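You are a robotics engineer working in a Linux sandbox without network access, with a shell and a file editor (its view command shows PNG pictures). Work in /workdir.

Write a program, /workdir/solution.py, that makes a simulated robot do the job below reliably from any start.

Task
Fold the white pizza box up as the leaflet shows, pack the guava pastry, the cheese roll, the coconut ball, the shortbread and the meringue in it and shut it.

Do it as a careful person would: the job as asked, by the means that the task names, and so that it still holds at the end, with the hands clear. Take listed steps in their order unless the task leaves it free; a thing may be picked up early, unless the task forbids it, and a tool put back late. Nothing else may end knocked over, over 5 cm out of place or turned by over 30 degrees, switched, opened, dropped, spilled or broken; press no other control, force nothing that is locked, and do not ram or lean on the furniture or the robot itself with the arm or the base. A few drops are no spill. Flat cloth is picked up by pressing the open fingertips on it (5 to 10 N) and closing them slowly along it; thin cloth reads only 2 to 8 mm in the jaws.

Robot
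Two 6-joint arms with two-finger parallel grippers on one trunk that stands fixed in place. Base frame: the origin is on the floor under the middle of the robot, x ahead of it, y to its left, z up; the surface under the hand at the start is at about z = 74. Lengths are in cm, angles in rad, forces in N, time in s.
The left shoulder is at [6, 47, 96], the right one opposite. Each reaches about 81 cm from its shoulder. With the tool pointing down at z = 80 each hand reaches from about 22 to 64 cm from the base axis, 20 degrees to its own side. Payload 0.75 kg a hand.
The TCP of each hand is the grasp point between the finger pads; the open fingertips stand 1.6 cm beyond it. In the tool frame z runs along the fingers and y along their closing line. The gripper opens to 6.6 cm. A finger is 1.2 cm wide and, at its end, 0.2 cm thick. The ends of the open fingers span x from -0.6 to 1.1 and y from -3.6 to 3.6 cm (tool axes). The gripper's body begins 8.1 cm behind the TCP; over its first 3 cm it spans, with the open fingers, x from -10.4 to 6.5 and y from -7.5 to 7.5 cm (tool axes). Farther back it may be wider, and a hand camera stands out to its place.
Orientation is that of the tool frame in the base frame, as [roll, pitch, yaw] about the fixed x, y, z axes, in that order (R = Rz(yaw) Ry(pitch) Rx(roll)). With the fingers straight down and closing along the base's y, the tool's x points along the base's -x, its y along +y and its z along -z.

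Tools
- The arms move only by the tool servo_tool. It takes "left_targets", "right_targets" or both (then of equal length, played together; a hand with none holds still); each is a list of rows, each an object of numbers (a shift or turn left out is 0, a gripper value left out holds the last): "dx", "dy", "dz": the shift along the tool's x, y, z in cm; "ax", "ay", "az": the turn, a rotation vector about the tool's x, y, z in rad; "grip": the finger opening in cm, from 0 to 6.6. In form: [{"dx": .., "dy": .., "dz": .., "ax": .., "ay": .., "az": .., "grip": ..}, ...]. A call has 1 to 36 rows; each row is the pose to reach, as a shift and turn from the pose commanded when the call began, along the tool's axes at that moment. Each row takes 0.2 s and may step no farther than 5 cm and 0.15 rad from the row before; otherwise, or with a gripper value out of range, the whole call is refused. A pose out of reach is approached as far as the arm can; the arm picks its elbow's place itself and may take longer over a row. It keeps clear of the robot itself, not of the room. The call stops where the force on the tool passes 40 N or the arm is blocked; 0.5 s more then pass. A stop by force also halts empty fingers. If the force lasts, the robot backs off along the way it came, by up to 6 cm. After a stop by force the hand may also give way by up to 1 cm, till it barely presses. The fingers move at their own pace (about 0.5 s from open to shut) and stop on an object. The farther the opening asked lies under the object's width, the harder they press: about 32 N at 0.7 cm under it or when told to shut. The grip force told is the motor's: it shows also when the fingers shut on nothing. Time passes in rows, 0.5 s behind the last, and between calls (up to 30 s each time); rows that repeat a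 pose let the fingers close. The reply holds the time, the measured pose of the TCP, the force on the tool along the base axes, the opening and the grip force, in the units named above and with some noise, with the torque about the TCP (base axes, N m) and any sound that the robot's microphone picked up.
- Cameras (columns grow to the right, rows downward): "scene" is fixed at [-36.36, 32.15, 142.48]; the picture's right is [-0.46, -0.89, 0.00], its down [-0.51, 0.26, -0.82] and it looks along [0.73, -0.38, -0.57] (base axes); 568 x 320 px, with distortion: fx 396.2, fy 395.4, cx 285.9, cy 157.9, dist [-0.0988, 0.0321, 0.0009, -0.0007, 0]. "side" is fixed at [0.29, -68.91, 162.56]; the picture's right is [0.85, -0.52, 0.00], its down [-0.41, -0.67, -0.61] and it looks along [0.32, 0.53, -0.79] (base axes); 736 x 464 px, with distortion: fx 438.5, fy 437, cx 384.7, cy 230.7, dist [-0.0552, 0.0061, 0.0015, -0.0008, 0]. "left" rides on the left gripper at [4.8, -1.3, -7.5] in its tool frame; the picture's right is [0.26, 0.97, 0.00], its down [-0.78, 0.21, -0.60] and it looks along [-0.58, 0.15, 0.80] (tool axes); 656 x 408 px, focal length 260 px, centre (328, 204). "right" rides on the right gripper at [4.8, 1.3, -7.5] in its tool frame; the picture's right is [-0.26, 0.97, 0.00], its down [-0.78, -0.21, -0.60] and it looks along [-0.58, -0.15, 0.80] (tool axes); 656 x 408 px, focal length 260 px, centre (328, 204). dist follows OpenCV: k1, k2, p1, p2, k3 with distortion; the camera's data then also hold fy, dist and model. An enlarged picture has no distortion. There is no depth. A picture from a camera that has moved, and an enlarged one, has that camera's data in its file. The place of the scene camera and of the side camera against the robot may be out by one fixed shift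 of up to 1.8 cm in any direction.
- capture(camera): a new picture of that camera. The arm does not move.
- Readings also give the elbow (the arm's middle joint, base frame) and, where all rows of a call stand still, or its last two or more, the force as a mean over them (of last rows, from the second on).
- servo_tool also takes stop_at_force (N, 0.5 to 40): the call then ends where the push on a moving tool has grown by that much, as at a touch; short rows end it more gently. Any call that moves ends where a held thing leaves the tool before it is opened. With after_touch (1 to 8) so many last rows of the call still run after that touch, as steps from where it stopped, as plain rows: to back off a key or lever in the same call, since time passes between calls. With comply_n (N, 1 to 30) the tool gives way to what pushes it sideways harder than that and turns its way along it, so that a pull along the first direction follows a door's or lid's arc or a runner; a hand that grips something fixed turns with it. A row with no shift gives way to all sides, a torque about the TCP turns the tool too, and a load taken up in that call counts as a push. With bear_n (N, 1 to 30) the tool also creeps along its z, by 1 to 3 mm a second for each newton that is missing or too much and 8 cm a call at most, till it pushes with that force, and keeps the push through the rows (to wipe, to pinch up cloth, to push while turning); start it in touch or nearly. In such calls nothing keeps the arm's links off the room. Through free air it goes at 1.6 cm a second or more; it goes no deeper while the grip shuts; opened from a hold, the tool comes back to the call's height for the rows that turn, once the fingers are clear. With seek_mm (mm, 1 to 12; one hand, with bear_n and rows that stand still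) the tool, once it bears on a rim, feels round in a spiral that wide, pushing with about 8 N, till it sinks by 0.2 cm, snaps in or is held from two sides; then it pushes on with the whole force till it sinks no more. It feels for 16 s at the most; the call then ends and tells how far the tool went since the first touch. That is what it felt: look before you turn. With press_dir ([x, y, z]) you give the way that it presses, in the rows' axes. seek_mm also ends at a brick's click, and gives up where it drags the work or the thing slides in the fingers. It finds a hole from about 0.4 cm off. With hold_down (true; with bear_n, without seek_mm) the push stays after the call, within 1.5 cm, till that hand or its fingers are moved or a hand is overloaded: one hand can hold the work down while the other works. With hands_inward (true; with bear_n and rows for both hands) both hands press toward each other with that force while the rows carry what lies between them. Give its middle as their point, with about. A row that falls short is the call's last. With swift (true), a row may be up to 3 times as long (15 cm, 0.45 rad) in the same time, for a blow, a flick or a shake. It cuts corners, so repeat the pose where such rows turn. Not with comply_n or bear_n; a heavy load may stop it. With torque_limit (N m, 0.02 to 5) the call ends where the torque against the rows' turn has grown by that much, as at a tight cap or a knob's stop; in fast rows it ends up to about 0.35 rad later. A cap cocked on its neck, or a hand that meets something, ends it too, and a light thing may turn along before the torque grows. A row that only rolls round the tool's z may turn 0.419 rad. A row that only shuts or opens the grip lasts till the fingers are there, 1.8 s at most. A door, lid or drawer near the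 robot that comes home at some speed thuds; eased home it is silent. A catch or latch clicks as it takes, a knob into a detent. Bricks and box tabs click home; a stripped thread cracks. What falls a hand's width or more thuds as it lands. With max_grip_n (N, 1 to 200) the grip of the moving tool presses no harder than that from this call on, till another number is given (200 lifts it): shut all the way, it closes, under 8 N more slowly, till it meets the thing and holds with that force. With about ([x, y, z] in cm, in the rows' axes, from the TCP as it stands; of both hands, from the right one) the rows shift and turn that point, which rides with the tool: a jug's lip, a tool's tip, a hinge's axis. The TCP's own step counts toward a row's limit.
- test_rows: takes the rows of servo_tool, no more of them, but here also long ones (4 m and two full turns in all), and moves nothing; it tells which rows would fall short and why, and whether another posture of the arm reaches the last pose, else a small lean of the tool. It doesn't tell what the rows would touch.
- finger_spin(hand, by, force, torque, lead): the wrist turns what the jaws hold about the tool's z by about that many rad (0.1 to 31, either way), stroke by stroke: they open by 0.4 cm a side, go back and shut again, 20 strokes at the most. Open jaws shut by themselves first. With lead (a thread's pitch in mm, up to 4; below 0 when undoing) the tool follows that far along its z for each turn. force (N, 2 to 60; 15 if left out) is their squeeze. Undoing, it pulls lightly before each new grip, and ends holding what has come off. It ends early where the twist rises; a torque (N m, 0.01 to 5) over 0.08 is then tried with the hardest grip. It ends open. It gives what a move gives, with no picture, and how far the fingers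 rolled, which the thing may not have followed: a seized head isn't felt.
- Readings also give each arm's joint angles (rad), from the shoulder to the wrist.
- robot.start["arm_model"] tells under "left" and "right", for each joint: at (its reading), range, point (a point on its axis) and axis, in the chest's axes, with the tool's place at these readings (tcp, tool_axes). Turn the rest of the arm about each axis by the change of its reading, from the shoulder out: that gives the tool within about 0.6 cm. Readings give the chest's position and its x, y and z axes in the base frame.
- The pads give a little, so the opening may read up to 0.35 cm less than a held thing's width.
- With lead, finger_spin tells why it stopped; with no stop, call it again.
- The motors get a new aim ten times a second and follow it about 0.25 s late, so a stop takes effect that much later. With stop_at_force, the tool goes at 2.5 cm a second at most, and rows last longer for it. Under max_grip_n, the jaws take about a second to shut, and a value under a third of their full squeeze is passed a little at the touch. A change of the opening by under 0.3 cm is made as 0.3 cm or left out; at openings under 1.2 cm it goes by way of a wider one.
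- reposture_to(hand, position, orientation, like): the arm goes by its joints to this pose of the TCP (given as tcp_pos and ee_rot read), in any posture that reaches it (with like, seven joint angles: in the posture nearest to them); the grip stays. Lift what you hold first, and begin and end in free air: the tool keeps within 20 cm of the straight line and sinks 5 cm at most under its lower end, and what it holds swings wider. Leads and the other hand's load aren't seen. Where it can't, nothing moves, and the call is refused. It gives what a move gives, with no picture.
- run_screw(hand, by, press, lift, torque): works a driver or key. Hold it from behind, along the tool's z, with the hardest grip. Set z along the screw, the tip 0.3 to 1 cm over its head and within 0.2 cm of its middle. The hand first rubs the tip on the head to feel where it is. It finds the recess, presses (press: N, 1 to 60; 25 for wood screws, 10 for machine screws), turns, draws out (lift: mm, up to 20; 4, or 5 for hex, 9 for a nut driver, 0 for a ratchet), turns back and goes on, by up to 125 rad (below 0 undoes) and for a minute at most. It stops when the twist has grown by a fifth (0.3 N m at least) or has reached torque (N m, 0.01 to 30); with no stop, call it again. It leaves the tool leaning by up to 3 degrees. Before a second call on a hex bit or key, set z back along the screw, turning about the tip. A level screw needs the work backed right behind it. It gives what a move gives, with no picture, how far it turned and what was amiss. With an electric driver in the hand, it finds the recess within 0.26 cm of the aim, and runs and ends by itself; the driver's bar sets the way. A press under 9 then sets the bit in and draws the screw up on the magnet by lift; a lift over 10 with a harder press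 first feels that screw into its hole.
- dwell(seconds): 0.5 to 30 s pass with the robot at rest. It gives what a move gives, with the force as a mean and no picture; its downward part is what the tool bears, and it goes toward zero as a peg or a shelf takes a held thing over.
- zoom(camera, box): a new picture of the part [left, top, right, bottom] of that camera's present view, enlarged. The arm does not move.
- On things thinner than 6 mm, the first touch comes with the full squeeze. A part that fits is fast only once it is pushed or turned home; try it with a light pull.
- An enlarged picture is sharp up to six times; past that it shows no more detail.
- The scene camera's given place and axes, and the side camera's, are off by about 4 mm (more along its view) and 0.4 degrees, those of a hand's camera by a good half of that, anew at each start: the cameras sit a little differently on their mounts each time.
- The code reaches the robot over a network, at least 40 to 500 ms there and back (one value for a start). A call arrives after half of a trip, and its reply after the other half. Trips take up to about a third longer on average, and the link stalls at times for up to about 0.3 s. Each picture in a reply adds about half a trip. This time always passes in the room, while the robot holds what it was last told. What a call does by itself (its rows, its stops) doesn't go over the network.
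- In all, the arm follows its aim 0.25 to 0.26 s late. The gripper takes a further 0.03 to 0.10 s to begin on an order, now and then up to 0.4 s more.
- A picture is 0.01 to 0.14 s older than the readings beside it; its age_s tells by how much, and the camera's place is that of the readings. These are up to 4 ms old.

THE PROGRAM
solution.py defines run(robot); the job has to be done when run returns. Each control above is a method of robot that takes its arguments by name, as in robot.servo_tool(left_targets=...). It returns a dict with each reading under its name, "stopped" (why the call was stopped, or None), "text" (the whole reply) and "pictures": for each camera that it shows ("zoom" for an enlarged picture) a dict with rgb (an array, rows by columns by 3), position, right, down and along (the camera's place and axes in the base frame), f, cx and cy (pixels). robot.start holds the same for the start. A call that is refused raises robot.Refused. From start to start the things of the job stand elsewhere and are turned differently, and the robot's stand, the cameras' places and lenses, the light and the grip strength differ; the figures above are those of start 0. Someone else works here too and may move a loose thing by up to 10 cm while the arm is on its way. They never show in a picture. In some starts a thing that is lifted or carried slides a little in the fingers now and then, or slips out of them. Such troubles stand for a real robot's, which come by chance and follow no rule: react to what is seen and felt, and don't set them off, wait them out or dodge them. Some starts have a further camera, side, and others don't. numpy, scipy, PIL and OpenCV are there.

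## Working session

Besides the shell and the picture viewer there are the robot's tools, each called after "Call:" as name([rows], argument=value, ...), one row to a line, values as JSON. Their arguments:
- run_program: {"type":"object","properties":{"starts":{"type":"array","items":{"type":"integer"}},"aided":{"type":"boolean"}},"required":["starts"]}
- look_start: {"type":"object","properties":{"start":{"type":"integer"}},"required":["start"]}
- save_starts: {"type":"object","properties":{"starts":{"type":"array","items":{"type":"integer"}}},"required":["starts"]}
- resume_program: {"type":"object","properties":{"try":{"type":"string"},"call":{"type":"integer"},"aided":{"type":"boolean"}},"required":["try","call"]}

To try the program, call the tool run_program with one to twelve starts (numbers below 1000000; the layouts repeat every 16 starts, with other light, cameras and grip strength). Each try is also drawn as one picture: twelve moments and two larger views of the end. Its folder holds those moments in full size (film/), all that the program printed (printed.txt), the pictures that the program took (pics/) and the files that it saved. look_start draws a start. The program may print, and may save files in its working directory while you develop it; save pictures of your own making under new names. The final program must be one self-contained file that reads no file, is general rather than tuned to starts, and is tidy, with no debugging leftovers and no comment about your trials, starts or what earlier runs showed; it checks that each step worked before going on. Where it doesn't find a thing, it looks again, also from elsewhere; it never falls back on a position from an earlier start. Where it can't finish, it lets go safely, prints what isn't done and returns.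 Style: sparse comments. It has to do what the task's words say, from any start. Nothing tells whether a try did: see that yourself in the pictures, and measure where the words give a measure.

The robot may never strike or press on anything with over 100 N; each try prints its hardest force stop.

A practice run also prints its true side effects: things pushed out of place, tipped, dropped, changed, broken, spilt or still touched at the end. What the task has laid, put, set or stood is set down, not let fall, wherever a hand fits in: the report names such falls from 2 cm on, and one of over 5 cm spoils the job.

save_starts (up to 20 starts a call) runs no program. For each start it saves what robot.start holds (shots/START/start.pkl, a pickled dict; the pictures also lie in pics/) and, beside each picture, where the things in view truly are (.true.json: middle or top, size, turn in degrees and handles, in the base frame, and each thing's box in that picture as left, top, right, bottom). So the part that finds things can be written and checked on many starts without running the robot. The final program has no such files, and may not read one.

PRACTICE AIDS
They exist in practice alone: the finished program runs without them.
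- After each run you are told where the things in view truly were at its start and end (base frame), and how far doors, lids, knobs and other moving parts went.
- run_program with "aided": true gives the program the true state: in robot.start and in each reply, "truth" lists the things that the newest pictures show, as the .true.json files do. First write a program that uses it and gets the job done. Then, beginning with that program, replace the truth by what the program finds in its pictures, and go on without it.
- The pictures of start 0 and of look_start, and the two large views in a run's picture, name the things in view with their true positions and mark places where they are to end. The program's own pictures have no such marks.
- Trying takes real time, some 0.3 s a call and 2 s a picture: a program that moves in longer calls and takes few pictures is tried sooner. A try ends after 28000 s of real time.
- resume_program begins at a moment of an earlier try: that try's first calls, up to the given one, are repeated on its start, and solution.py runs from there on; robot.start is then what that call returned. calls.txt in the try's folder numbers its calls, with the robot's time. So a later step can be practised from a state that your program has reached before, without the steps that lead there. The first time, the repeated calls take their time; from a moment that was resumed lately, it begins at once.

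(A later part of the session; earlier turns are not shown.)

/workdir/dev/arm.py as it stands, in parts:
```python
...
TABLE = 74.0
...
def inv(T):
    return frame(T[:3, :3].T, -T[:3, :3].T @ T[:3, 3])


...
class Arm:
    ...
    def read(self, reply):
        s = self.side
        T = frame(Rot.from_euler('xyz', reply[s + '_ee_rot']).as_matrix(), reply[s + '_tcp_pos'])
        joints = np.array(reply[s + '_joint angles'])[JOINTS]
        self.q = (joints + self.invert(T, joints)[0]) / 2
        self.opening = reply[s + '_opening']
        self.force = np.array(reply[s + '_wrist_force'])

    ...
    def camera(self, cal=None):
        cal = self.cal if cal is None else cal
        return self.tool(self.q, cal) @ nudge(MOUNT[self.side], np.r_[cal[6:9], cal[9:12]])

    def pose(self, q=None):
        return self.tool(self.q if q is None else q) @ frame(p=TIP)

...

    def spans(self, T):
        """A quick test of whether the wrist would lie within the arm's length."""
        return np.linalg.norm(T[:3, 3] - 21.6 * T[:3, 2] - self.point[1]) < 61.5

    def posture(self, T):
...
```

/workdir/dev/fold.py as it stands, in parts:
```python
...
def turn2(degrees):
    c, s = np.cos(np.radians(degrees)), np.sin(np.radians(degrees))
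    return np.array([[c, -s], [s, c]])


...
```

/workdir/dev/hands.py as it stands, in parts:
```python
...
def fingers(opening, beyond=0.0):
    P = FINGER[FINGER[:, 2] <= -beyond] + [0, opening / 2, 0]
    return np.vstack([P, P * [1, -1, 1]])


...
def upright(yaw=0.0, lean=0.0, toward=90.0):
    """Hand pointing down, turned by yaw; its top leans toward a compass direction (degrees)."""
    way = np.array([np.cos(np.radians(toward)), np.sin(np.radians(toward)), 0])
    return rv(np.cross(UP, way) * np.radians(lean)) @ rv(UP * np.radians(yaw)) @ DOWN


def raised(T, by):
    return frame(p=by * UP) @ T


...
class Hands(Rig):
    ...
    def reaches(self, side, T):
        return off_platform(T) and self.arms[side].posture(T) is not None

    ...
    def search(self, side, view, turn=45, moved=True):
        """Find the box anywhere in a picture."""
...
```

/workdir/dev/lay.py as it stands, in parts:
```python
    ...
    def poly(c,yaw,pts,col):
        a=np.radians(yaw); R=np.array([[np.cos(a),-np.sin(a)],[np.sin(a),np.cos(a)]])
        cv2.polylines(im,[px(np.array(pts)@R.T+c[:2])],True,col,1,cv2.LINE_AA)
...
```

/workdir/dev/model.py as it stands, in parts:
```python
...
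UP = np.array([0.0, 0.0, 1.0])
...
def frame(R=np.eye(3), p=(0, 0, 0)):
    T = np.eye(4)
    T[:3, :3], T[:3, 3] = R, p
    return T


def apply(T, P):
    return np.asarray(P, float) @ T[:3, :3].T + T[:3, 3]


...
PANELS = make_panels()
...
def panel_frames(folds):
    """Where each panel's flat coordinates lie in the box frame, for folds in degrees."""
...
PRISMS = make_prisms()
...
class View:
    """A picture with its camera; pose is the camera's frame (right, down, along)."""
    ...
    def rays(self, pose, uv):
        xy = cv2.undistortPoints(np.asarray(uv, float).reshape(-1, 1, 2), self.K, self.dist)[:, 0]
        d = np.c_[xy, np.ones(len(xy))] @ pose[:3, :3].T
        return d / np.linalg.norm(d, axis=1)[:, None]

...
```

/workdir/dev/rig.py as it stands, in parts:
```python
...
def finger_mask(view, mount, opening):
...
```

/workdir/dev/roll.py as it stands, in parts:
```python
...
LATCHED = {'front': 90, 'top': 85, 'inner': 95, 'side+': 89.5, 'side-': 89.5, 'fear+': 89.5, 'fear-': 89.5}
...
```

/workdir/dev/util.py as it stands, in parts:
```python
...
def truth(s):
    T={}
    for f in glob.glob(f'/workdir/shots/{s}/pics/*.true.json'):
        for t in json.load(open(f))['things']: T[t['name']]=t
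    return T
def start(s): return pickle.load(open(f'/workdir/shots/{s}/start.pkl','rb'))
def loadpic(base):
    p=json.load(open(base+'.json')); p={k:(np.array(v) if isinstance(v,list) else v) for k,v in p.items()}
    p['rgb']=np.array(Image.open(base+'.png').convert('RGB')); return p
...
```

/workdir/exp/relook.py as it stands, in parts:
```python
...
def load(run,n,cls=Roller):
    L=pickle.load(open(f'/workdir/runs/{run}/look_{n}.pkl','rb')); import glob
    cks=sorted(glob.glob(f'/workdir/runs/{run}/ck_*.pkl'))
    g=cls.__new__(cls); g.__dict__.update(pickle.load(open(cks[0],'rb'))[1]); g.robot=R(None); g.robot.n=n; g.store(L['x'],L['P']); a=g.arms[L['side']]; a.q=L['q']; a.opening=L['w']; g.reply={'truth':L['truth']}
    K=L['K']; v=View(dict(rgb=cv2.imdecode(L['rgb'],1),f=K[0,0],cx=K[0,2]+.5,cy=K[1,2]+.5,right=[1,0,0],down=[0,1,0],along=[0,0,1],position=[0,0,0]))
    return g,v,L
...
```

View /workdir/v.png

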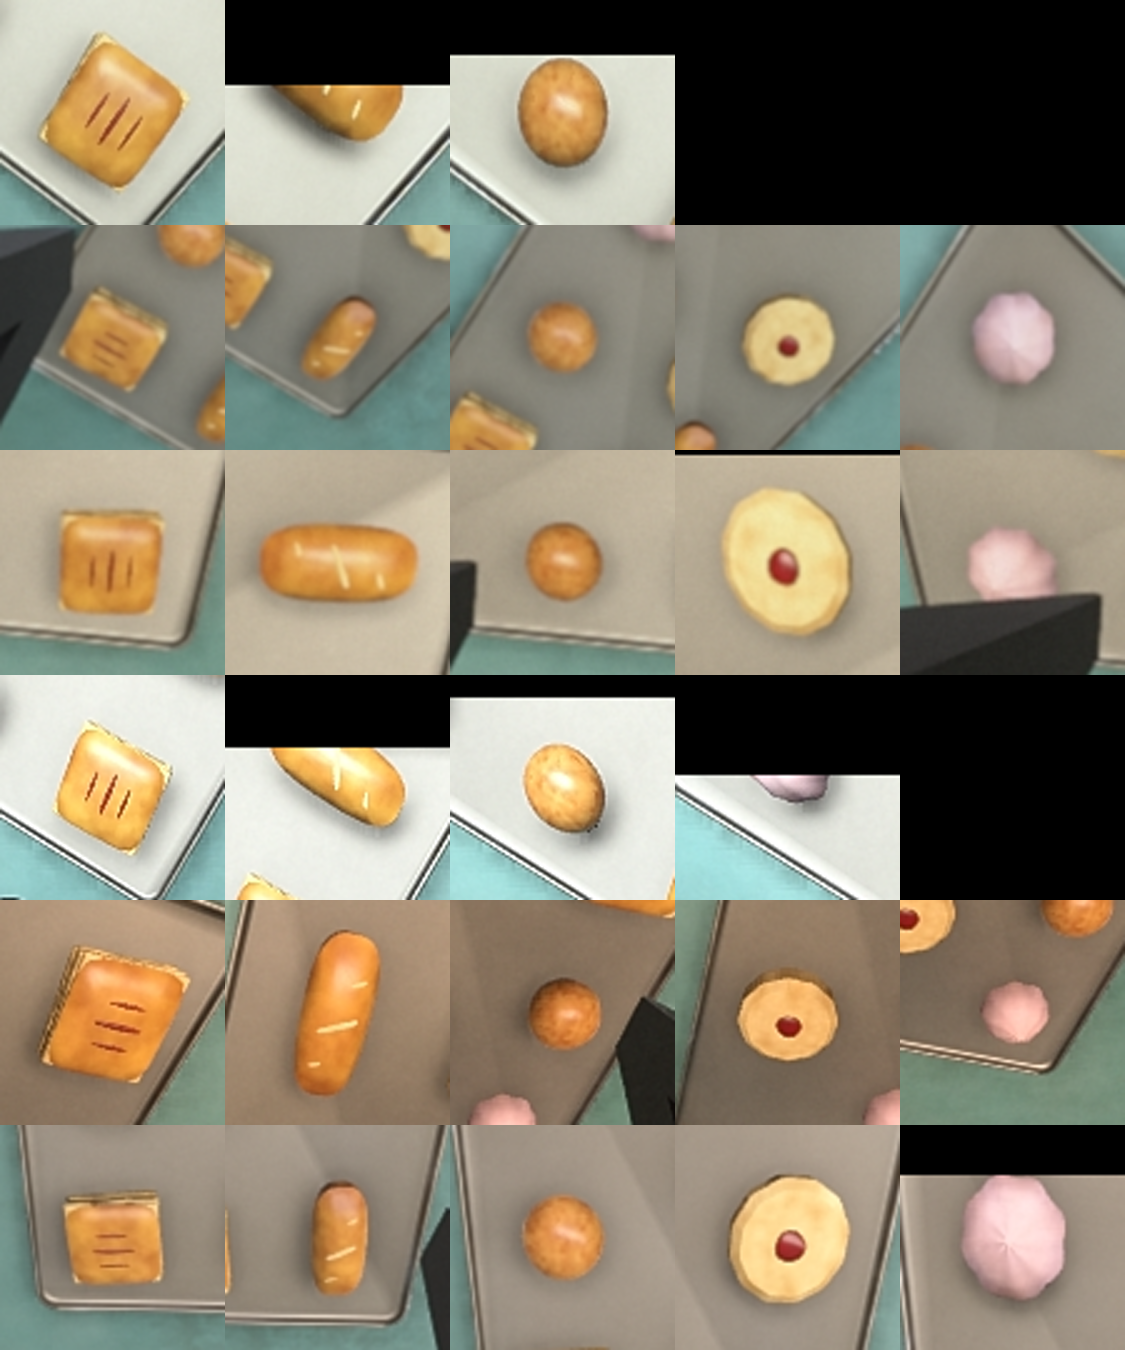

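```bash
cd /workdir; cat > dev/pastry.py <<'E'
from scene import *

FOOT = 0.4
# name: (width, length, corner radius, (height, inset) of its outlines, colour)
PASTRIES = {'guava pastry': (4.8, 4.8, 0.5, ((0, 0.05), (1.0, 0), (1.7, 0.5), (2.1, 1.3)), 'golden'),
            'cheese roll': (2.9, 6.7, 1.2, ((0, 0.5), (0.5, 0.1), (1.0, 0), (1.7, 0.3), (2.2, 1.1)), 'golden'),
            'coconut ball': (3.8, 3.8, 1.9, ((0, 0.6), (0.6, 0.1), (1.2, 0), (1.9, 0.2), (2.5, 0.7), (2.9, 1.5)), 'golden'),
            'shortbread': (5.2, 5.2, 2.6, ((0, 0.05), (1.1, 0.05), (1.5, 0.3)), 'golden'),
            'meringue': (4.2, 4.2, 2.1, ((0, 0.3), (0.6, 0.05), (1.4, 0.5), (3.0, 2.0)), 'pink')}
COMPASS = np.array([(np.cos(a), np.sin(a)) for a in (np.arange(24) + 0.5) * np.pi / 12])


def pastry_points(name, place):
    width, length, radius, outlines, _ = PASTRIES[name]
    half, rings = np.array([width, length]) / 2, []
    for z, inset in outlines:
        r = max(radius - inset, 0)
        rings.append(np.c_[np.sign(COMPASS) * (half - inset - r) + r * COMPASS, np.full(len(COMPASS), z)])
    return apply(frame(rv(UP * place[2]), (*place[:2], TABLE + FOOT)), np.vstack(rings))


def tints(view):
    """How golden and how pink each pixel is."""
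    r, g, b = np.moveaxis(np.log(cv2.GaussianBlur(view.rgb.astype(np.float32), (0, 0), 1.0) + 12), 2, 0)
    return {'golden': g - b + 0.3 * np.maximum(r - g, 0), 'pink': r + b - 2 * g + 0.12 * (g - 5.5)}, r - g, g


def outlines(tint, hidden, levels, contrast):
    """Outlines of patches that stand out from their surroundings, each cut at about half its height."""
    for level in levels:
        mask = cv2.morphologyEx((tint > level).astype(np.uint8), cv2.MORPH_OPEN, np.ones((3, 3), np.uint8))
        for contour in cv2.findContours(mask & ~hidden, cv2.RETR_LIST, cv2.CHAIN_APPROX_NONE)[0]:
            if not -30000 < cv2.contourArea(contour, True) < -150:
                continue
            inside = cv2.fillConvexPoly(np.zeros_like(mask), cv2.convexHull(contour), 1)
            near, far = (cv2.dilate(inside, np.ones((k, k), np.uint8)) > 0 for k in (5, 13))
            low, high = np.percentile(tint[far & ~near], 65), np.percentile(tint[inside > 0], 60)
            if high - low > contrast and 0.2 < (level - low) / (high - low) < 0.6 and (near & (hidden > 0)).sum() < 12:
                yield contour[:, 0], inside > 0


def spot_pastries(view, pose, hidden):
    """The pastries that a picture shows whole: name -> (x, y, turn, misfit)."""
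    eye, level = pose[:3, 3], TABLE + FOOT + 1

    def flat(rays):
        return eye[:2] + rays[:, :2] * (level - eye[2]) / np.minimum(rays[:, 2:], -0.05)

    colours, red, bright = tints(view)
    hidden = np.pad(hidden[2:-2, 2:-2], 2, constant_values=1)
    terms, found = np.c_[COMPASS, np.ones(len(COMPASS))], {}
    for colour, levels, contrast in (('golden', np.arange(0.1, 0.7, 0.05), 0.14), ('pink', np.arange(-0.2, 0.16, 0.02), 0.05)):
        for contour, inside in outlines(colours[colour], hidden, levels, contrast):
            P = flat(view.rays(pose, contour))
            reach, middle = (P @ COMPASS.T).max(0), P.mean(0)
            if not (12 < middle[0] < 78 and -60 < middle[1] < 44 and np.ptp(P, axis=0).max() < 10) or np.median(bright[inside]) < 4.4 \
                    or np.percentile(red[inside], 80) < 0.04 or (colour == 'pink' and np.median(colours['golden'][inside]) > 0.26):
                continue
            fits = []
            for name, (width, length, radius, _, own) in PASTRIES.items():
                for turn in np.radians(np.arange(0, 1 if 2 * radius == length else 90 if width == length else 180, 3)) if own == colour else ():
                    off = reach - (flat(pastry_points(name, (*middle, turn)) - eye) @ COMPASS.T).max(0)
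                    shift = terms.T @ off / (terms ** 2).sum(0)
                    fits.append((np.std(off - terms @ shift) + 0.5 * abs(shift[2]), name, *(middle + shift[:2]), turn))
            misfit, name, *place = min(fits)
            if misfit < min(0.42, found.get(name, [1])[-1]):
                found[name] = np.array([*place, misfit])
    return {n: p for n, p in found.items() if not any(q[3] < p[3] and np.linalg.norm((p - q)[:2]) < 2 for q in found.values())}
E
cat > exp/spot1.py <<'E'
import sys; sys.path[:0]=['dev']
from util import *
from pastry import *
import os
for d in sorted(glob.glob('shots/*'),key=lambda d:int(d[6:])):
  for cam in('left','right'):
    f=glob.glob(f'{d}/pics/*{cam}.png')[0][:-4]; v=View(loadpic(f)); T={t['name']:t for t in json.load(open(f+'.true.json'))['things'] if t['name'] in PASTRIES}
    t=time.time(); r=spot_pastries(v,v.pose,finger_mask(v,MOUNT[cam],6.6))
    if r or T: print(d[6:],cam[0],f'{time.time()-t:.1f}s',' | '.join(n[:3]+(' --' if n not in r else ' FALSE'+str(r[n].round(1)) if n not in T else f' {r[n][0]-T[n]["centre"][0]:.1f} {r[n][1]-T[n]["centre"][1]:.1f} {((np.degrees(r[n][2])-T[n]["yaw"]+45)%90-45)*(n[0]=="g" or n[1]=="h" and n[0]=="c"):.0f} m{r[n][3]:.2f}') for n in PASTRIES if n in r or n in T))
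E
python3 exp/spot1.py
```

```text
0 l 0.2s gua -0.5 2.8 -2 m0.04 | che -- | coc -- | sho -- | mer --
0 r 0.1s gua -- | che -- | coc -- | sho -- | mer 0.7 2.0 0 m0.16
1 l 0.3s gua 1.3 3.9 5 m0.06 | che 0.4 4.0 5 m0.09 | coc 0.9 3.1 0 m0.05 | sho 0.4 3.2 0 m0.11 | mer 0.6 2.4 0 m0.08
1 r 0.0s gua -- | che -- | coc -- | sho -- | mer --
2 l 0.3s gua 0.3 0.6 0 m0.08 | che 0.4 0.6 0 m0.10 | coc 0.3 0.8 0 m0.03 | sho 0.6 0.8 0 m0.06 | mer 0.2 0.9 0 m0.04
2 r 0.1s gua -- | che -- | coc -0.7 -1.1 0 m0.04 | sho -1.2 -1.4 0 m0.08 | mer --
3 l 0.2s gua -1.4 -0.1 4 m0.08 | che -- | coc -2.1 0.0 -0 m0.05 | sho -2.2 0.4 -0 m0.08 | mer -2.8 -0.0 0 m0.08
3 r 0.1s gua -- | che -- | coc -- | sho -- | mer --
4 l 0.3s gua 0.6 0.6 -3 m0.05 | che 0.4 0.7 -3 m0.10 | coc 0.1 0.5 -0 m0.04 | sho 0.0 0.7 -0 m0.06 | mer --
4 r 0.1s gua -- | che -- | coc -- | sho -- | mer -0.5 4.4 -0 m0.24
5 l 0.3s gua -0.5 -2.0 3 m0.08 | che -0.5 -2.5 3 m0.05 | coc 0.2 -1.8 -0 m0.05 | sho 0.5 -2.5 -0 m0.13 | mer 1.1 -2.0 -0 m0.29
5 r 0.1s gua -- | che -- | coc -- | sho -- | mer 1.4 0.8 -0 m0.14
6 l 0.3s gua 2.6 3.2 5 m0.09 | che 2.1 3.2 5 m0.06 | coc 1.9 2.7 -0 m0.02 | sho 1.8 2.7 -0 m0.08 | mer 1.7 2.4 -0 m0.05
6 r 0.1s gua -- | che -- | coc -- | sho -- | mer --
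7 l 0.3s gua 1.1 0.9 4 m0.08 | che 0.9 0.2 4 m0.08 | coc 1.3 0.8 -0 m0.04 | sho 1.6 0.5 -0 m0.06 | mer 1.9 1.1 0 m0.14
7 r 0.0s gua -- | che -- | coc -- | sho -- | mer --
8 l 0.2s gua 0.8 1.7 1 m0.04 | che -- | coc 1.0 1.7 0 m0.03 | sho -- | mer --
8 r 0.1s gua -- | che -- | coc -- | sho -- | mer -0.8 1.2 0 m0.12
9 l 0.3s gua -1.8 0.3 5 m0.06 | che -1.2 0.3 5 m0.07 | coc -2.1 0.7 0 m0.03 | sho -1.5 0.9 0 m0.06 | mer -2.7 1.1 0 m0.07
9 r 0.1s gua -- | che -- | coc -- | sho -- | mer --
10 l 0.1s gua -- | che -- | coc -- | sho -- | mer --
10 r 0.1s gua -- | che -- | coc -- | sho -- | mer --
11 l 0.3s gua -0.6 -0.8 1 m0.04 | che -0.5 -0.8 1 m0.08 | coc -0.8 -0.8 0 m0.03 | sho -- | mer -0.9 -0.7 0 m0.11
11 r 0.1s gua -- | che 1.7 0.7 1 m0.09 | coc -- | sho -- | mer --
12 l 0.1s gua -- | che -- | coc -- | sho -- | mer --
12 r 0.0s gua -- | che -- | coc -- | sho -- | mer --
13 l 0.3s gua 0.2 -0.2 -1 m0.05 | che 0.2 -0.1 -1 m0.06 | coc -0.1 0.1 -0 m0.03 | sho 0.2 0.3 -0 m0.06 | mer --
13 r 0.0s gua -- | che -- | coc -- | sho -- | mer --
14 l 0.3s gua -- | che -1.5 2.8 0 m0.19 | coc -0.7 2.5 0 m0.04 | sho -0.7 2.5 0 m0.05 | mer -0.6 2.3 0 m0.05
14 r 0.1s gua -- | che -- | coc -1.7 -2.6 0 m0.05 | sho -- | mer --
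15 l 0.2s gua -0.0 -0.2 0 m0.07 | che -- | coc -0.3 -0.0 -0 m0.04 | sho -0.1 0.2 -0 m0.07 | mer -0.6 0.1 -0 m0.09
15 r 0.1s gua -1.9 -2.4 6 m0.08 | che -- | coc -- | sho -- | mer --
```

```bash
cd /workdir; cat > exp/spot2.py <<'E'
import sys; sys.path[:0]=['dev']
from util import *
from pastry import *
import re
from multiprocessing import Pool
def one(f):
    s=int(re.search(r'start(\d+)',f).group(1))%16; cam='left' if 'left' in f else 'right'
    v=View(loadpic(f[:-4])); T=truth(s)
    r=spot_pastries(v,v.pose,finger_mask(v,MOUNT[cam],6.6))
    return f,{n:(p.round(2),n in T and np.linalg.norm(p[:2]-T[n]['centre'][:2])<6) for n,p in r.items()}
fs=[f for f in sorted(glob.glob('runs/0[34]*/pics/*_right.png')+glob.glob('runs/0[34]*/pics/*_left.png'))][::2]
print(len(fs)); good={}
with Pool(4) as p:
    for f,r in p.imap(one,fs,8):
        for n,(p,ok) in r.items():
            if ok: good.setdefault(n,[]).append(p[3])
            else: print(f,n,p)
for n,v in good.items(): print(n,len(v),np.percentile(v,[50,90,100]))
E
nproc; time python3 exp/spot2.py | tail -40
```

```text
2
runs/037_start5/pics/007_right.png meringue [50.74  8.73  0.    0.22]
runs/037_start8/pics/200_right.png shortbread [27.5  17.41  0.    0.35]
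runs/039_start2/pics/007_right.png shortbread [46.36  3.03  0.    0.16]
runs/039_start3/pics/007_right.png cheese roll [47.8  15.36  2.36  0.17]
runs/039_start5/pics/007_right.png meringue [50.78  8.75  0.    0.2 ]
runs/039_start8/pics/007_right.png shortbread [26.66 16.38  0.    0.19]
runs/039_start8/pics/007_right.png meringue [32.66 10.18  0.    0.33]
runs/040_start15/pics/007_right.png shortbread [51.11 11.96  0.    0.2 ]
runs/040_start15/pics/007_right.png meringue [50.15 19.03  0.    0.31]
runs/040_start15/pics/018_right.png shortbread [54.59 11.44  0.    0.28]
runs/040_start15/pics/077_right.png shortbread [39.11 13.12  0.    0.28]
runs/040_start18/pics/008_right.png shortbread [46.37  2.94  0.    0.14]
runs/040_start2/pics/007_right.png shortbread [46.39  3.05  0.    0.19]
runs/040_start8/pics/007_right.png shortbread [26.62 16.37  0.    0.2 ]
runs/040_start8/pics/007_right.png cheese roll [29.05 26.16  2.93  0.37]
runs/040_start8/pics/007_right.png meringue [32.76 10.14  0.    0.3 ]
runs/041_start5/pics/007_right.png meringue [50.75  8.78  0.    0.16]
runs/042_start21/pics/007_right.png meringue [51.18 10.43  0.    0.31]
runs/043_start21/pics/007_right.png meringue [51.23 10.48  0.    0.29]
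runs/043_start5/pics/007_right.png meringue [50.72  8.77  0.    0.21]
runs/044_start14/pics/007_right.png shortbread [56.11 -7.    0.    0.24]
runs/044_start2/pics/007_right.png shortbread [46.35  2.96  0.    0.17]
runs/044_start21/pics/007_right.png meringue [51.23 10.44  0.    0.27]
runs/044_start3/pics/007_right.png cheese roll [47.85 15.54  2.41  0.19]
runs/044_start5/pics/007_right.png meringue [50.75  8.71  0.    0.19]
runs/044_start8/pics/007_right.png shortbread [26.67 16.35  0.    0.22]
runs/044_start8/pics/007_right.png meringue [32.74 10.29  0.    0.21]
runs/045_start14/pics/007_right.png shortbread [56.1  -6.87  0.    0.21]
runs/045_start2/pics/007_right.png shortbread [46.51  3.11  0.    0.21]
runs/045_start21/pics/007_right.png meringue [51.21 10.56  0.    0.32]
runs/045_start3/pics/010_right.png coconut ball [47.71 24.22  0.    0.34]
runs/045_start5/pics/007_right.png guava pastry [41.33 15.38  1.05  0.24]
runs/045_start5/pics/007_right.png meringue [50.71  8.78  0.    0.17]
runs/046_start3/pics/405_right.png guava pastry [53.67 19.46  1.05  0.24]
runs/047_start3/pics/455_right.png meringue [31.42 -8.84  0.    0.32]
shortbread 57 [0.15  0.224 0.31 ]
meringue 109 [0.16 0.29 0.42]
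coconut ball 57 [0.05 0.37 0.39]
guava pastry 53 [0.08 0.24 0.29]
cheese roll 69 [0.13 0.3  0.41]
real	0m33.073s
user	1m2.464s
sys	0m1.993s
```

```bash
cd /workdir; cat > dev/pack.py <<'E'
from lid import *
from pastry import *

INSIDE = np.array([[-9.9, -8.5], [9.9, 7.7]])
PLACES = np.array([(x, y) for x in (-6.2, 0, 6.2) for y in (3.4, -4.2)])
SPOTS = np.stack(np.meshgrid(np.arange(-7.7, 7.8, 0.7), np.arange(-6.3, 5.7, 0.7)), -1).reshape(-1, 2)
LEANS = (0, 10, 18, 25, 31, 37, 43)
CARRYING = 6.8


class Relief:
    """The heights of the box and the pastries, widened by a margin."""
    CELL, CORNER = 0.2, np.array([0.0, -100.0])

    def __init__(self, box, folds, pastries, margin):
        self.z = np.zeros((500, 800), np.float32)
        for name, F in list(panel_frames(folds).items())[1:]:
            poly, (n, d) = np.array(PANELS[name][3]), PRISMS[name]
            P = np.stack(np.meshgrid(*(np.arange(a, b, 0.12) for a, b in zip(poly.min(0), poly.max(0))), (-0.13, 0.13)), -1).reshape(-1, 3)
            P = apply(box @ F, P[(P @ n.T < d + 0.01).all(1)])
            np.maximum.at(self.z, self.cells(P), P[:, 2] - TABLE)
        for name, place in pastries.items():
            for ring in pastry_points(name, place).reshape(-1, len(COMPASS), 3):
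                top = cv2.fillConvexPoly(np.zeros_like(self.z), np.c_[self.cells(ring)[::-1]].astype(np.int32), ring[0, 2] - TABLE + 0.5)
                self.z = np.maximum(self.z, top)
        k = 2 * round(margin / self.CELL) + 1
        self.z = cv2.dilate(self.z, cv2.getStructuringElement(cv2.MORPH_ELLIPSE, (k, k)))
        self.z += margin * (self.z > 0)

    def cells(self, P):
        ij = np.clip(((P[..., :2] - self.CORNER) / self.CELL).round().astype(int), 0, np.array(self.z.shape) - 1)
        return ij[..., 0], ij[..., 1]

    def clears(self, P):
        return (P[..., 2] - TABLE > self.z[self.cells(P)]).all(-1)


def grasp(place, yaw, lean):
    """The hand's pose round a pastry, leaning back toward its camera."""
    R, rise = upright(yaw, lean, yaw + 180), 0.45 + 0.45 * np.sin(np.radians(lean))
    return frame(R, np.array([*place[:2], TABLE + FOOT + rise]) + 0.5 * R[:, 2] * [1, 1, 0])


def hand_points(T, opening):
    return apply(T, np.vstack([HULL[::2], fingers(opening)]))


class Packer(Shutter):
    def __init__(self, robot):
        super().__init__(robot)
        self.loose, self.packed = {}, {}

    def pastries(self, but=None):
        B = self.box()
        inside = {n: (*apply(B, [*p[:2], 0])[:2], p[2] + self.x[BOX][2]) for n, p in self.packed.items()}
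        return {n: p for n, p in {**self.loose, **inside}.items() if n != but}

    def reliefs(self, but):
        return [Relief(self.box(), self.folds, self.pastries(but), margin) for margin in (0.2, 0.5, 0.9)]

    def picks(self, side, name, lean, reliefs):
        """Yaws at which a hand can take a pastry, each with a cost."""
        width, length, radius = PASTRIES[name][:3]
        place, arm = self.loose[name], self.arms[side]
        yaws = np.arange(0, 360, 15) if 2 * radius == length else np.degrees(place[2]) + 90 + np.arange(0, 360, 90 if width == length else 180)
        found = {}
        for yaw in yaws:
            T = grasp(place, yaw, lean)
            room = arm.spans(T) and sum(r.clears(hand_points(T, min(WIDE, width + 1.7))) for r in reliefs)
            if room and arm.slack(T) > 0.8 and self.reaches(side, T) and self.reaches(side, raised(T, CARRYING)):
                found[yaw] = 0.8 * (3 - room) + 0.3 * max(0, 3 - arm.slack(T))
        return found

    def puts(self, name, lean, reliefs):
        """Places and yaws at which a pastry can be let go in the box, cheapest first."""
        width, B, found = PASTRIES[name][0], self.box(), []
        free = [p for p in PLACES if all(np.linalg.norm(p - q[:2]) > 3.5 for q in self.packed.values())]
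        away = np.linalg.norm(SPOTS[:, None] - (free or PLACES), axis=2).min(1)
        spots = apply(B, np.c_[SPOTS, 0 * away]) * [1, 1, 0]
        for yaw in np.degrees(self.x[BOX][2]) + np.arange(0, 360, 15):
            body = pastry_points(name, (0, 0, np.radians(yaw - 90)))
            P = np.vstack([hand_points(grasp((0, 0), yaw, lean), width + 0.9), body + 0.1 * UP])
            flat = (body @ B[:3, :3])[:, :2]
            fits = np.flatnonzero(((SPOTS + flat.min(0) > INSIDE[0]) & (SPOTS + flat.max(0) < INSIDE[1])).all(1))
            room = sum(r.clears(spots[fits, None] + P[P[:, 2] < TABLE + 17]) for r in reliefs)
            found += [((0, 3, 0.7, 0)[k] + 0.6 * away[i] ** 1.5, spots[i], yaw) for i, k in zip(fits, room) if k]
        return sorted(found, key=lambda f: f[0])

    def plan_carry(self, name, sides=('left', 'right'), leans=LEANS):
        """The best (cost, hand, lean, yaw to take it, place, yaw to put it), or None."""
        reliefs, best = self.reliefs(name), None
        for lean in leans:
            if best and best[0] < 0.07 * lean:
                break
            picks = {side: self.picks(side, name, lean, reliefs) for side in sides}
            puts = self.puts(name, lean, reliefs) if any(picks.values()) else []
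            for side in filter(picks.get, sides):
                arm = self.arms[side]
                for cost, spot, yaw in puts:
                    T = grasp(spot, yaw, lean)
                    if arm.slack(T) > 1.2 and self.reaches(side, T) and self.reaches(side, raised(T, CARRYING)):
                        more, take = min((c + abs((y - yaw + 180) % 360 - 180) / 200, y) for y, c in picks[side].items())
                        cost += more + 0.07 * lean + 0.6 * (side == 'right') + 0.08 * min(arm.slack(T), 12) * (side == 'left')
                        best = min(filter(None, (best, (cost, side, lean, take, tuple(spot[:2]), yaw))))
                        break
        return best
E
python3 - <<'E'
s=open('/workdir/dev/arm.py').read()
s=s.replace('''    def spans(self, T):
        """A quick test of whether the wrist would lie within the arm's length."""
        return np.linalg.norm(T[:3, 3] - 21.6 * T[:3, 2] - self.point[1]) < 61.5
''','''    def slack(self, T):
        """About how far the wrist would lie within the arm's length."""
        return 61.5 - np.linalg.norm(T[:3, 3] - 21.6 * T[:3, 2] - self.point[1])

    def spans(self, T):
        return self.slack(T) > 0
''')
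open('/workdir/dev/arm.py','w').write(s)
E
cat > exp/pack1.py <<'E'
import sys; sys.path[:0]=['dev']
from util import *
from pack import *
class R: pass
box=eval(sys.argv[1]); order=sys.argv[2]
for s in eval(sys.argv[3]):
    r=R(); r.start=start(s); g=Packer(r); T=truth(s); g.x[BOX]=box
    g.fix({**LATCHED,'back':26,'lid':4,'flap':83,'wing+':83,'wing-':83,'bear+':83,'bear-':83})
    g.loose={n:np.array([*T[n]['centre'][:2],np.radians(T[n]['yaw'])]) for n in PASTRIES}
    out=[]; t=time.time()
    names=sorted(PASTRIES,key=lambda n:-np.linalg.norm(g.loose[n][:2]-[6,47])) if order=='far' else ['shortbread','guava pastry','cheese roll','meringue','coconut ball']
    for n in names:
        p=g.plan_carry(n)
        if p is None: out.append(n[:3]+' NONE'); continue
        c,side,lean,take,spot,yaw=p; q=apply(inv(g.box()),[*spot,74])[:2]
        del g.loose[n]; g.packed[n]=(*q,np.radians(yaw-90)); out.append(f'{n[:3]} {side[0]}{lean} c{c:.1f} ({q[0]:.0f},{q[1]:.0f})')
    print(s,f'{time.time()-t:.0f}s',' | '.join(out), 'leaf',np.round(T['leaflet']['centre'][:2]),T['leaflet']['yaw'],flush=True)
E
python3 exp/pack1.py "(32.4,-13.5,0)" far "range(16)"
```

```text
Traceback (most recent call last):
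  File "/workdir/exp/pack1.py", line 17, in <module>
    print(s,f'{time.time()-t:.0f}s',' | '.join(out), 'leaf',np.round(T['leaflet']['centre'][:2]),T['leaflet']['yaw'],flush=True)
                                                                     ~^^^^^^^^^^^
KeyError: 'leaflet'
```

```bash
cd /workdir; sed -i "s/'leaf',np.round(T\['leaflet'\]\['centre'\]\[:2\]),T\['leaflet'\]\['yaw'\]/'leaflet' in T and (np.round(T['leaflet']['centre'][:2]),T['leaflet']['yaw'])/" exp/pack1.py; python3 exp/pack1.py "(32.4,-13.5,0)" far "range(0,16,2)" > /tmp/a & python3 exp/pack1.py "(32.4,-13.5,0)" far "range(1,16,2)" > /tmp/b; wait; cat /tmp/a /tmp/b
```

```text
0 29s mer l10 c1.3 (-1,4) | coc l18 c2.3 (-6,2) | gua l31 c2.9 (0,-4) | sho l25 c3.8 (6,2) | che l31 c5.8 (-6,-4) False
2 27s gua l10 c1.5 (-1,4) | che l31 c3.0 (0,-4) | coc r25 c2.8 (-6,-4) | sho l18 c3.0 (-6,2) | mer r18 c2.2 (6,-4) False
4 25s mer l10 c1.2 (-1,4) | coc l18 c2.3 (-6,2) | sho r18 c2.3 (0,-4) | gua l25 c3.2 (6,3) | che l43 c4.7 (-7,-4) False
6 15s gua NONE | coc l18 c1.7 (0,4) | che l18 c3.1 (-6,4) | mer r0 c1.2 (0,-4) | sho r37 c3.7 (-6,-4) False
8 29s mer l10 c1.3 (-1,4) | coc l18 c2.3 (-6,2) | gua l31 c2.9 (0,-4) | sho l25 c3.8 (6,2) | che l31 c5.8 (-6,-4) False
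10 24s mer l10 c1.3 (-1,4) | coc l18 c2.4 (-6,2) | gua l31 c2.9 (0,-4) | sho r31 c3.1 (6,-4) | che l18 c2.7 (5,4) False
12 24s mer l18 c1.7 (0,4) | sho l10 c2.1 (-6,3) | coc l31 c2.8 (0,-4) | gua l25 c4.4 (6,1) | che l37 c3.9 (-6,-4) False
14 17s gua r31 c3.1 (0,-4) | che l37 c4.7 (0,3) | coc r18 c2.3 (-6,-4) | sho l18 c3.1 (-6,2) | mer r10 c1.6 (6,-4) False
1 31s gua l25 c2.7 (0,4) | che l31 c3.0 (0,-4) | coc l18 c2.7 (-6,3) | sho l25 c4.4 (6,1) | mer l37 c4.8 (-7,-3) False
3 29s sho l10 c1.2 (-1,4) | che r25 c2.6 (0,-4) | mer l25 c3.0 (6,3) | coc l18 c3.0 (-6,2) | gua r31 c3.0 (6,-4) False
5 28s mer l10 c1.3 (-1,4) | coc l18 c2.3 (-6,2) | sho r18 c2.0 (0,-4) | gua l25 c3.2 (6,3) | che l43 c4.7 (-7,-4) False
7 21s mer l25 c2.4 (0,4) | sho l10 c2.1 (-6,3) | coc l31 c2.8 (0,-4) | che l25 c3.3 (6,4) | gua l31 c6.6 (-6,-3) False
9 21s mer l10 c1.2 (-1,4) | sho l31 c2.8 (0,-4) | coc l18 c1.7 (6,4) | che l18 c2.2 (-6,3) | gua NONE False
11 23s mer l10 c1.3 (-1,4) | sho r25 c2.6 (0,-4) | coc l18 c2.3 (-6,2) | che l18 c3.0 (5,4) | gua l31 c6.5 (-6,-3) False
13 24s gua l10 c1.3 (-1,4) | coc l18 c2.4 (6,4) | che l18 c2.9 (-7,3) | mer r10 c1.4 (0,-4) | sho r43 c3.9 (6,-4) (array([ 62., -31.]), -84.0)
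15 27s sho l10 c1.2 (-1,4) | mer l31 c2.8 (0,-4) | che l18 c2.8 (6,4) | coc l18 c3.0 (-6,2) | gua l31 c6.0 (-6,-4) False
```

```bash
cd /workdir; python3 - <<'E'
s=open('/workdir/dev/pack.py').read()
s=s.replace('''        yaws = np.arange(0, 360, 15) if 2 * radius == length else np.degrees(place[2]) + 90 + np.arange(0, 360, 90 if width == length else 180)
        found = {}
        for yaw in yaws:
            T = grasp(place, yaw, lean)
            room = arm.spans(T) and sum(r.clears(hand_points(T, min(WIDE, width + 1.7))) for r in reliefs)
            if room and arm.slack(T) > 0.8 and self.reaches(side, T) and self.reaches(side, raised(T, CARRYING)):
                found[yaw] = 0.8 * (3 - room) + 0.3 * max(0, 3 - arm.slack(T))
''','''        period, found = 10 if 2 * radius == length else 90 if width == length else 180, {}
        for turn in range(0, 360, 10):
            yaw, askew = np.degrees(place[2]) + 90 + turn, min(turn % period, -turn % period)
            T = grasp(place, yaw, lean)
            room = askew <= 20 and arm.slack(T) > 0.8 and sum(r.clears(hand_points(T, min(WIDE, width + 1.8))) for r in reliefs)
            if room and self.reaches(side, T) and self.reaches(side, raised(T, CARRYING)):
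                found[yaw] = 0.8 * (3 - room) + 0.3 * max(0, 3 - arm.slack(T)) + askew ** 2 / 300
''')
s=s.replace('''            room = sum(r.clears(spots[fits, None] + P[P[:, 2] < TABLE + 17]) for r in reliefs)
            found += [((0, 3, 0.7, 0)[k] + 0.6 * away[i] ** 1.5, spots[i], yaw) for i, k in zip(fits, room) if k]
''','''            for relief, cost in zip(reliefs, (3, 0.7, 0)):
                fits = fits[relief.clears(spots[fits, None] + P[P[:, 2] < TABLE + 15])]
                found += [(cost + 0.6 * away[i] ** 1.5, spots[i], yaw) for i in fits]
''')
open('/workdir/dev/pack.py','w').write(s)
s=open('/workdir/exp/pack1.py').read()
s=s.replace("    out=[];","""    c=np.mean([p[:2] for p in g.loose.values()],0); a=g.loose['guava pastry'][2]; S=c+np.array([(u,v) for u in np.linspace(-9.5,9.5,20) for v in np.linspace(-14.5,14.5,30)])@turn2(np.degrees(a)).T
    near=S[S[:,0]<box[0]+13]; g.x[BOX][1]=min(box[1],near[:,1].min()-12.3) if len(near) else box[1]
    out=[f'y{g.x[BOX][1]:.0f}'];""")
s=s.replace(",'leaflet' in T","").replace(", 'leaflet' in T and (np.round(T['leaflet']['centre'][:2]),T['leaflet']['yaw'])","")
open('/workdir/exp/pack1.py','w').write(s)
E
for o in far big; do python3 exp/pack1.py "(32,-8,0)" $o "range(0,16,2)" > /tmp/a & python3 exp/pack1.py "(32,-8,0)" $o "range(1,16,2)" > /tmp/b; wait; cat /tmp/a /tmp/b; done
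```

```text
0 8s y-8 | mer l0 c0.3 (0,4) | coc l0 c0.8 (-6,3) | gua l18 c1.5 (0,-4) | sho l10 c2.0 (6,2) | che l10 c1.9 (-6,-4)
2 13s y-11 | gua l10 c1.2 (0,4) | che l0 c1.2 (-6,4) | coc l25 c2.3 (-6,-4) | sho l31 c2.9 (6,-3) | mer r18 c2.1 (0,-4)
4 14s y-13 | mer l10 c1.0 (0,4) | coc l0 c1.5 (-6,4) | sho r18 c2.3 (0,-4) | gua l18 c2.7 (6,3) | che l31 c3.3 (-6,-4)
6 10s y-19 | gua l37 c6.1 (0,2) | coc r18 c2.0 (0,-4) | che l18 c3.4 (-6,4) | mer r0 c1.2 (-6,-4) | sho r37 c3.4 (6,-4)
8 8s y-8 | mer l0 c0.3 (0,4) | coc l0 c0.7 (-6,3) | gua l18 c1.6 (0,-4) | sho l10 c2.0 (6,2) | che l10 c1.9 (-6,-4)
10 12s y-12 | mer l10 c1.1 (0,4) | coc l0 c0.9 (-6,4) | gua l31 c2.5 (0,-4) | sho l18 c3.2 (6,2) | che l25 c3.1 (-6,-4)
12 6s y-8 | mer l18 c1.6 (0,-4) | sho l0 c0.3 (0,4) | coc l0 c0.8 (-6,3) | gua l10 c2.0 (6,3) | che l10 c1.4 (-6,-4)
14 11s y-18 | gua r31 c3.1 (0,-4) | che l31 c4.4 (0,3) | coc r18 c2.4 (-6,-4) | sho r37 c3.4 (6,-4) | mer r10 c1.3 (6,4)
1 10s y-8 | gua l25 c2.5 (0,-4) | che l18 c2.0 (0,4) | coc l0 c0.8 (-6,3) | sho l10 c2.5 (6,2) | mer l25 c3.1 (-7,-4)
3 16s y-13 | sho l10 c1.0 (0,4) | che l0 c1.5 (-6,4) | mer l31 c2.4 (0,-4) | coc l25 c3.0 (-6,-4) | gua r31 c3.0 (6,-4)
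5 19s y-16 | mer l18 c1.5 (0,4) | coc l10 c2.2 (-6,4) | sho r18 c2.0 (0,-4) | gua l31 c4.9 (6,1) | che l37 c4.0 (-6,-3)
7 7s y-8 | mer l25 c2.3 (0,-4) | sho l10 c1.1 (0,4) | coc l0 c0.8 (-6,3) | che l10 c1.4 (-6,-4) | gua l10 c2.0 (6,3)
9 11s y-9 | mer l0 c0.3 (0,4) | sho l0 c1.2 (-6,2) | coc l10 c1.5 (6,3) | che l18 c2.2 (-1,-4) | gua l25 c3.2 (6,-3)
11 11s y-10 | mer l10 c1.3 (0,4) | sho l0 c1.2 (-6,2) | coc l18 c1.8 (-6,-4) | che l10 c1.6 (6,4) | gua l31 c2.9 (6,-4)
13 15s y-11 | gua l0 c1.1 (-6,4) | coc l0 c1.3 (0,5) | che l18 c2.2 (6,3) | mer r10 c1.4 (0,-4) | sho r37 c4.0 (-6,-4)
15 8s y-8 | sho l10 c1.0 (0,4) | mer l0 c0.8 (-6,3) | che l10 c1.4 (-6,-4) | coc l10 c1.4 (6,3) | gua l18 c2.3 (1,-4)
0 10s y-8 | sho l0 c0.3 (0,4) | gua l0 c1.4 (-6,2) | che l18 c1.5 (0,-4) | mer l10 c1.4 (6,3) | coc l10 c1.9 (-6,-4)
2 11s y-11 | sho l0 c0.8 (-1,4) | gua l25 c2.5 (-1,-4) | che l0 c1.3 (-6,3) | mer r18 c2.2 (6,-4) | coc l18 c2.4 (6,2)
4 13s y-13 | sho l10 c0.9 (0,4) | gua l31 c2.4 (0,-4) | che l0 c1.8 (-6,4) | mer r25 c2.9 (-6,-4) | coc l18 c2.4 (6,3)
6 16s y-19 | sho l31 c2.7 (0,3) | gua NONE | che l18 c3.4 (-6,4) | mer r0 c1.2 (0,-4) | coc r18 c2.6 (-6,-4)
8 9s y-8 | sho l0 c0.3 (0,4) | gua l0 c1.4 (-6,2) | che l18 c1.6 (0,-4) | mer l10 c1.4 (6,3) | coc l10 c1.9 (-6,-4)
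10 12s y-12 | sho l10 c1.0 (0,4) | gua l31 c2.5 (0,-4) | che l0 c1.2 (-6,4) | mer r25 c2.9 (-6,-4) | coc l18 c2.5 (6,3)
12 8s y-8 | sho l0 c0.3 (0,4) | gua l0 c1.5 (-6,2) | che l18 c1.7 (0,-4) | mer l18 c1.8 (6,3) | coc l10 c1.9 (-6,-4)
14 13s y-18 | sho l25 c2.3 (-1,4) | gua r31 c3.1 (0,-4) | che l37 c7.1 (5,4) | mer r10 c1.5 (6,-4) | coc r18 c2.4 (-6,-4)
1 7s y-8 | sho l0 c0.3 (0,4) | gua l25 c2.5 (0,-4) | che l18 c2.9 (-6,-4) | mer l0 c1.2 (-6,4) | coc l10 c1.4 (6,3)
3 15s y-13 | sho l10 c1.0 (0,4) | gua l31 c2.7 (0,-4) | che l0 c1.5 (-6,4) | mer l25 c4.4 (6,1) | coc l31 c5.1 (-6,-2)
5 17s y-16 | sho l18 c1.5 (0,4) | gua l37 c3.9 (0,-3) | che l18 c2.5 (-6,4) | mer r18 c2.4 (-6,-4) | coc r37 c3.5 (6,-4)
7 8s y-8 | sho l10 c1.1 (0,4) | gua l0 c1.5 (-6,2) | che l18 c1.7 (0,-4) | mer l25 c2.1 (6,4) | coc l10 c1.9 (-6,-4)
9 11s y-9 | sho l0 c0.3 (0,4) | gua l0 c1.2 (-6,2) | che l10 c2.1 (6,4) | mer l18 c1.8 (-6,-4) | coc l18 c2.1 (1,-3)
11 11s y-10 | sho l0 c0.3 (0,4) | gua l0 c1.2 (-6,4) | che l10 c2.0 (6,4) | mer l18 c1.8 (-6,-4) | coc l25 c2.4 (1,-4)
13 13s y-11 | sho l10 c1.0 (0,4) | gua l0 c1.1 (-6,4) | che l18 c2.3 (-6,-3) | mer r10 c1.4 (0,-4) | coc l18 c2.4 (6,2)
15 9s y-8 | sho l10 c1.0 (0,4) | gua l0 c1.5 (-6,2) | che l18 c1.8 (0,-4) | mer l10 c1.4 (6,3) | coc l10 c1.9 (-6,-4)
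```

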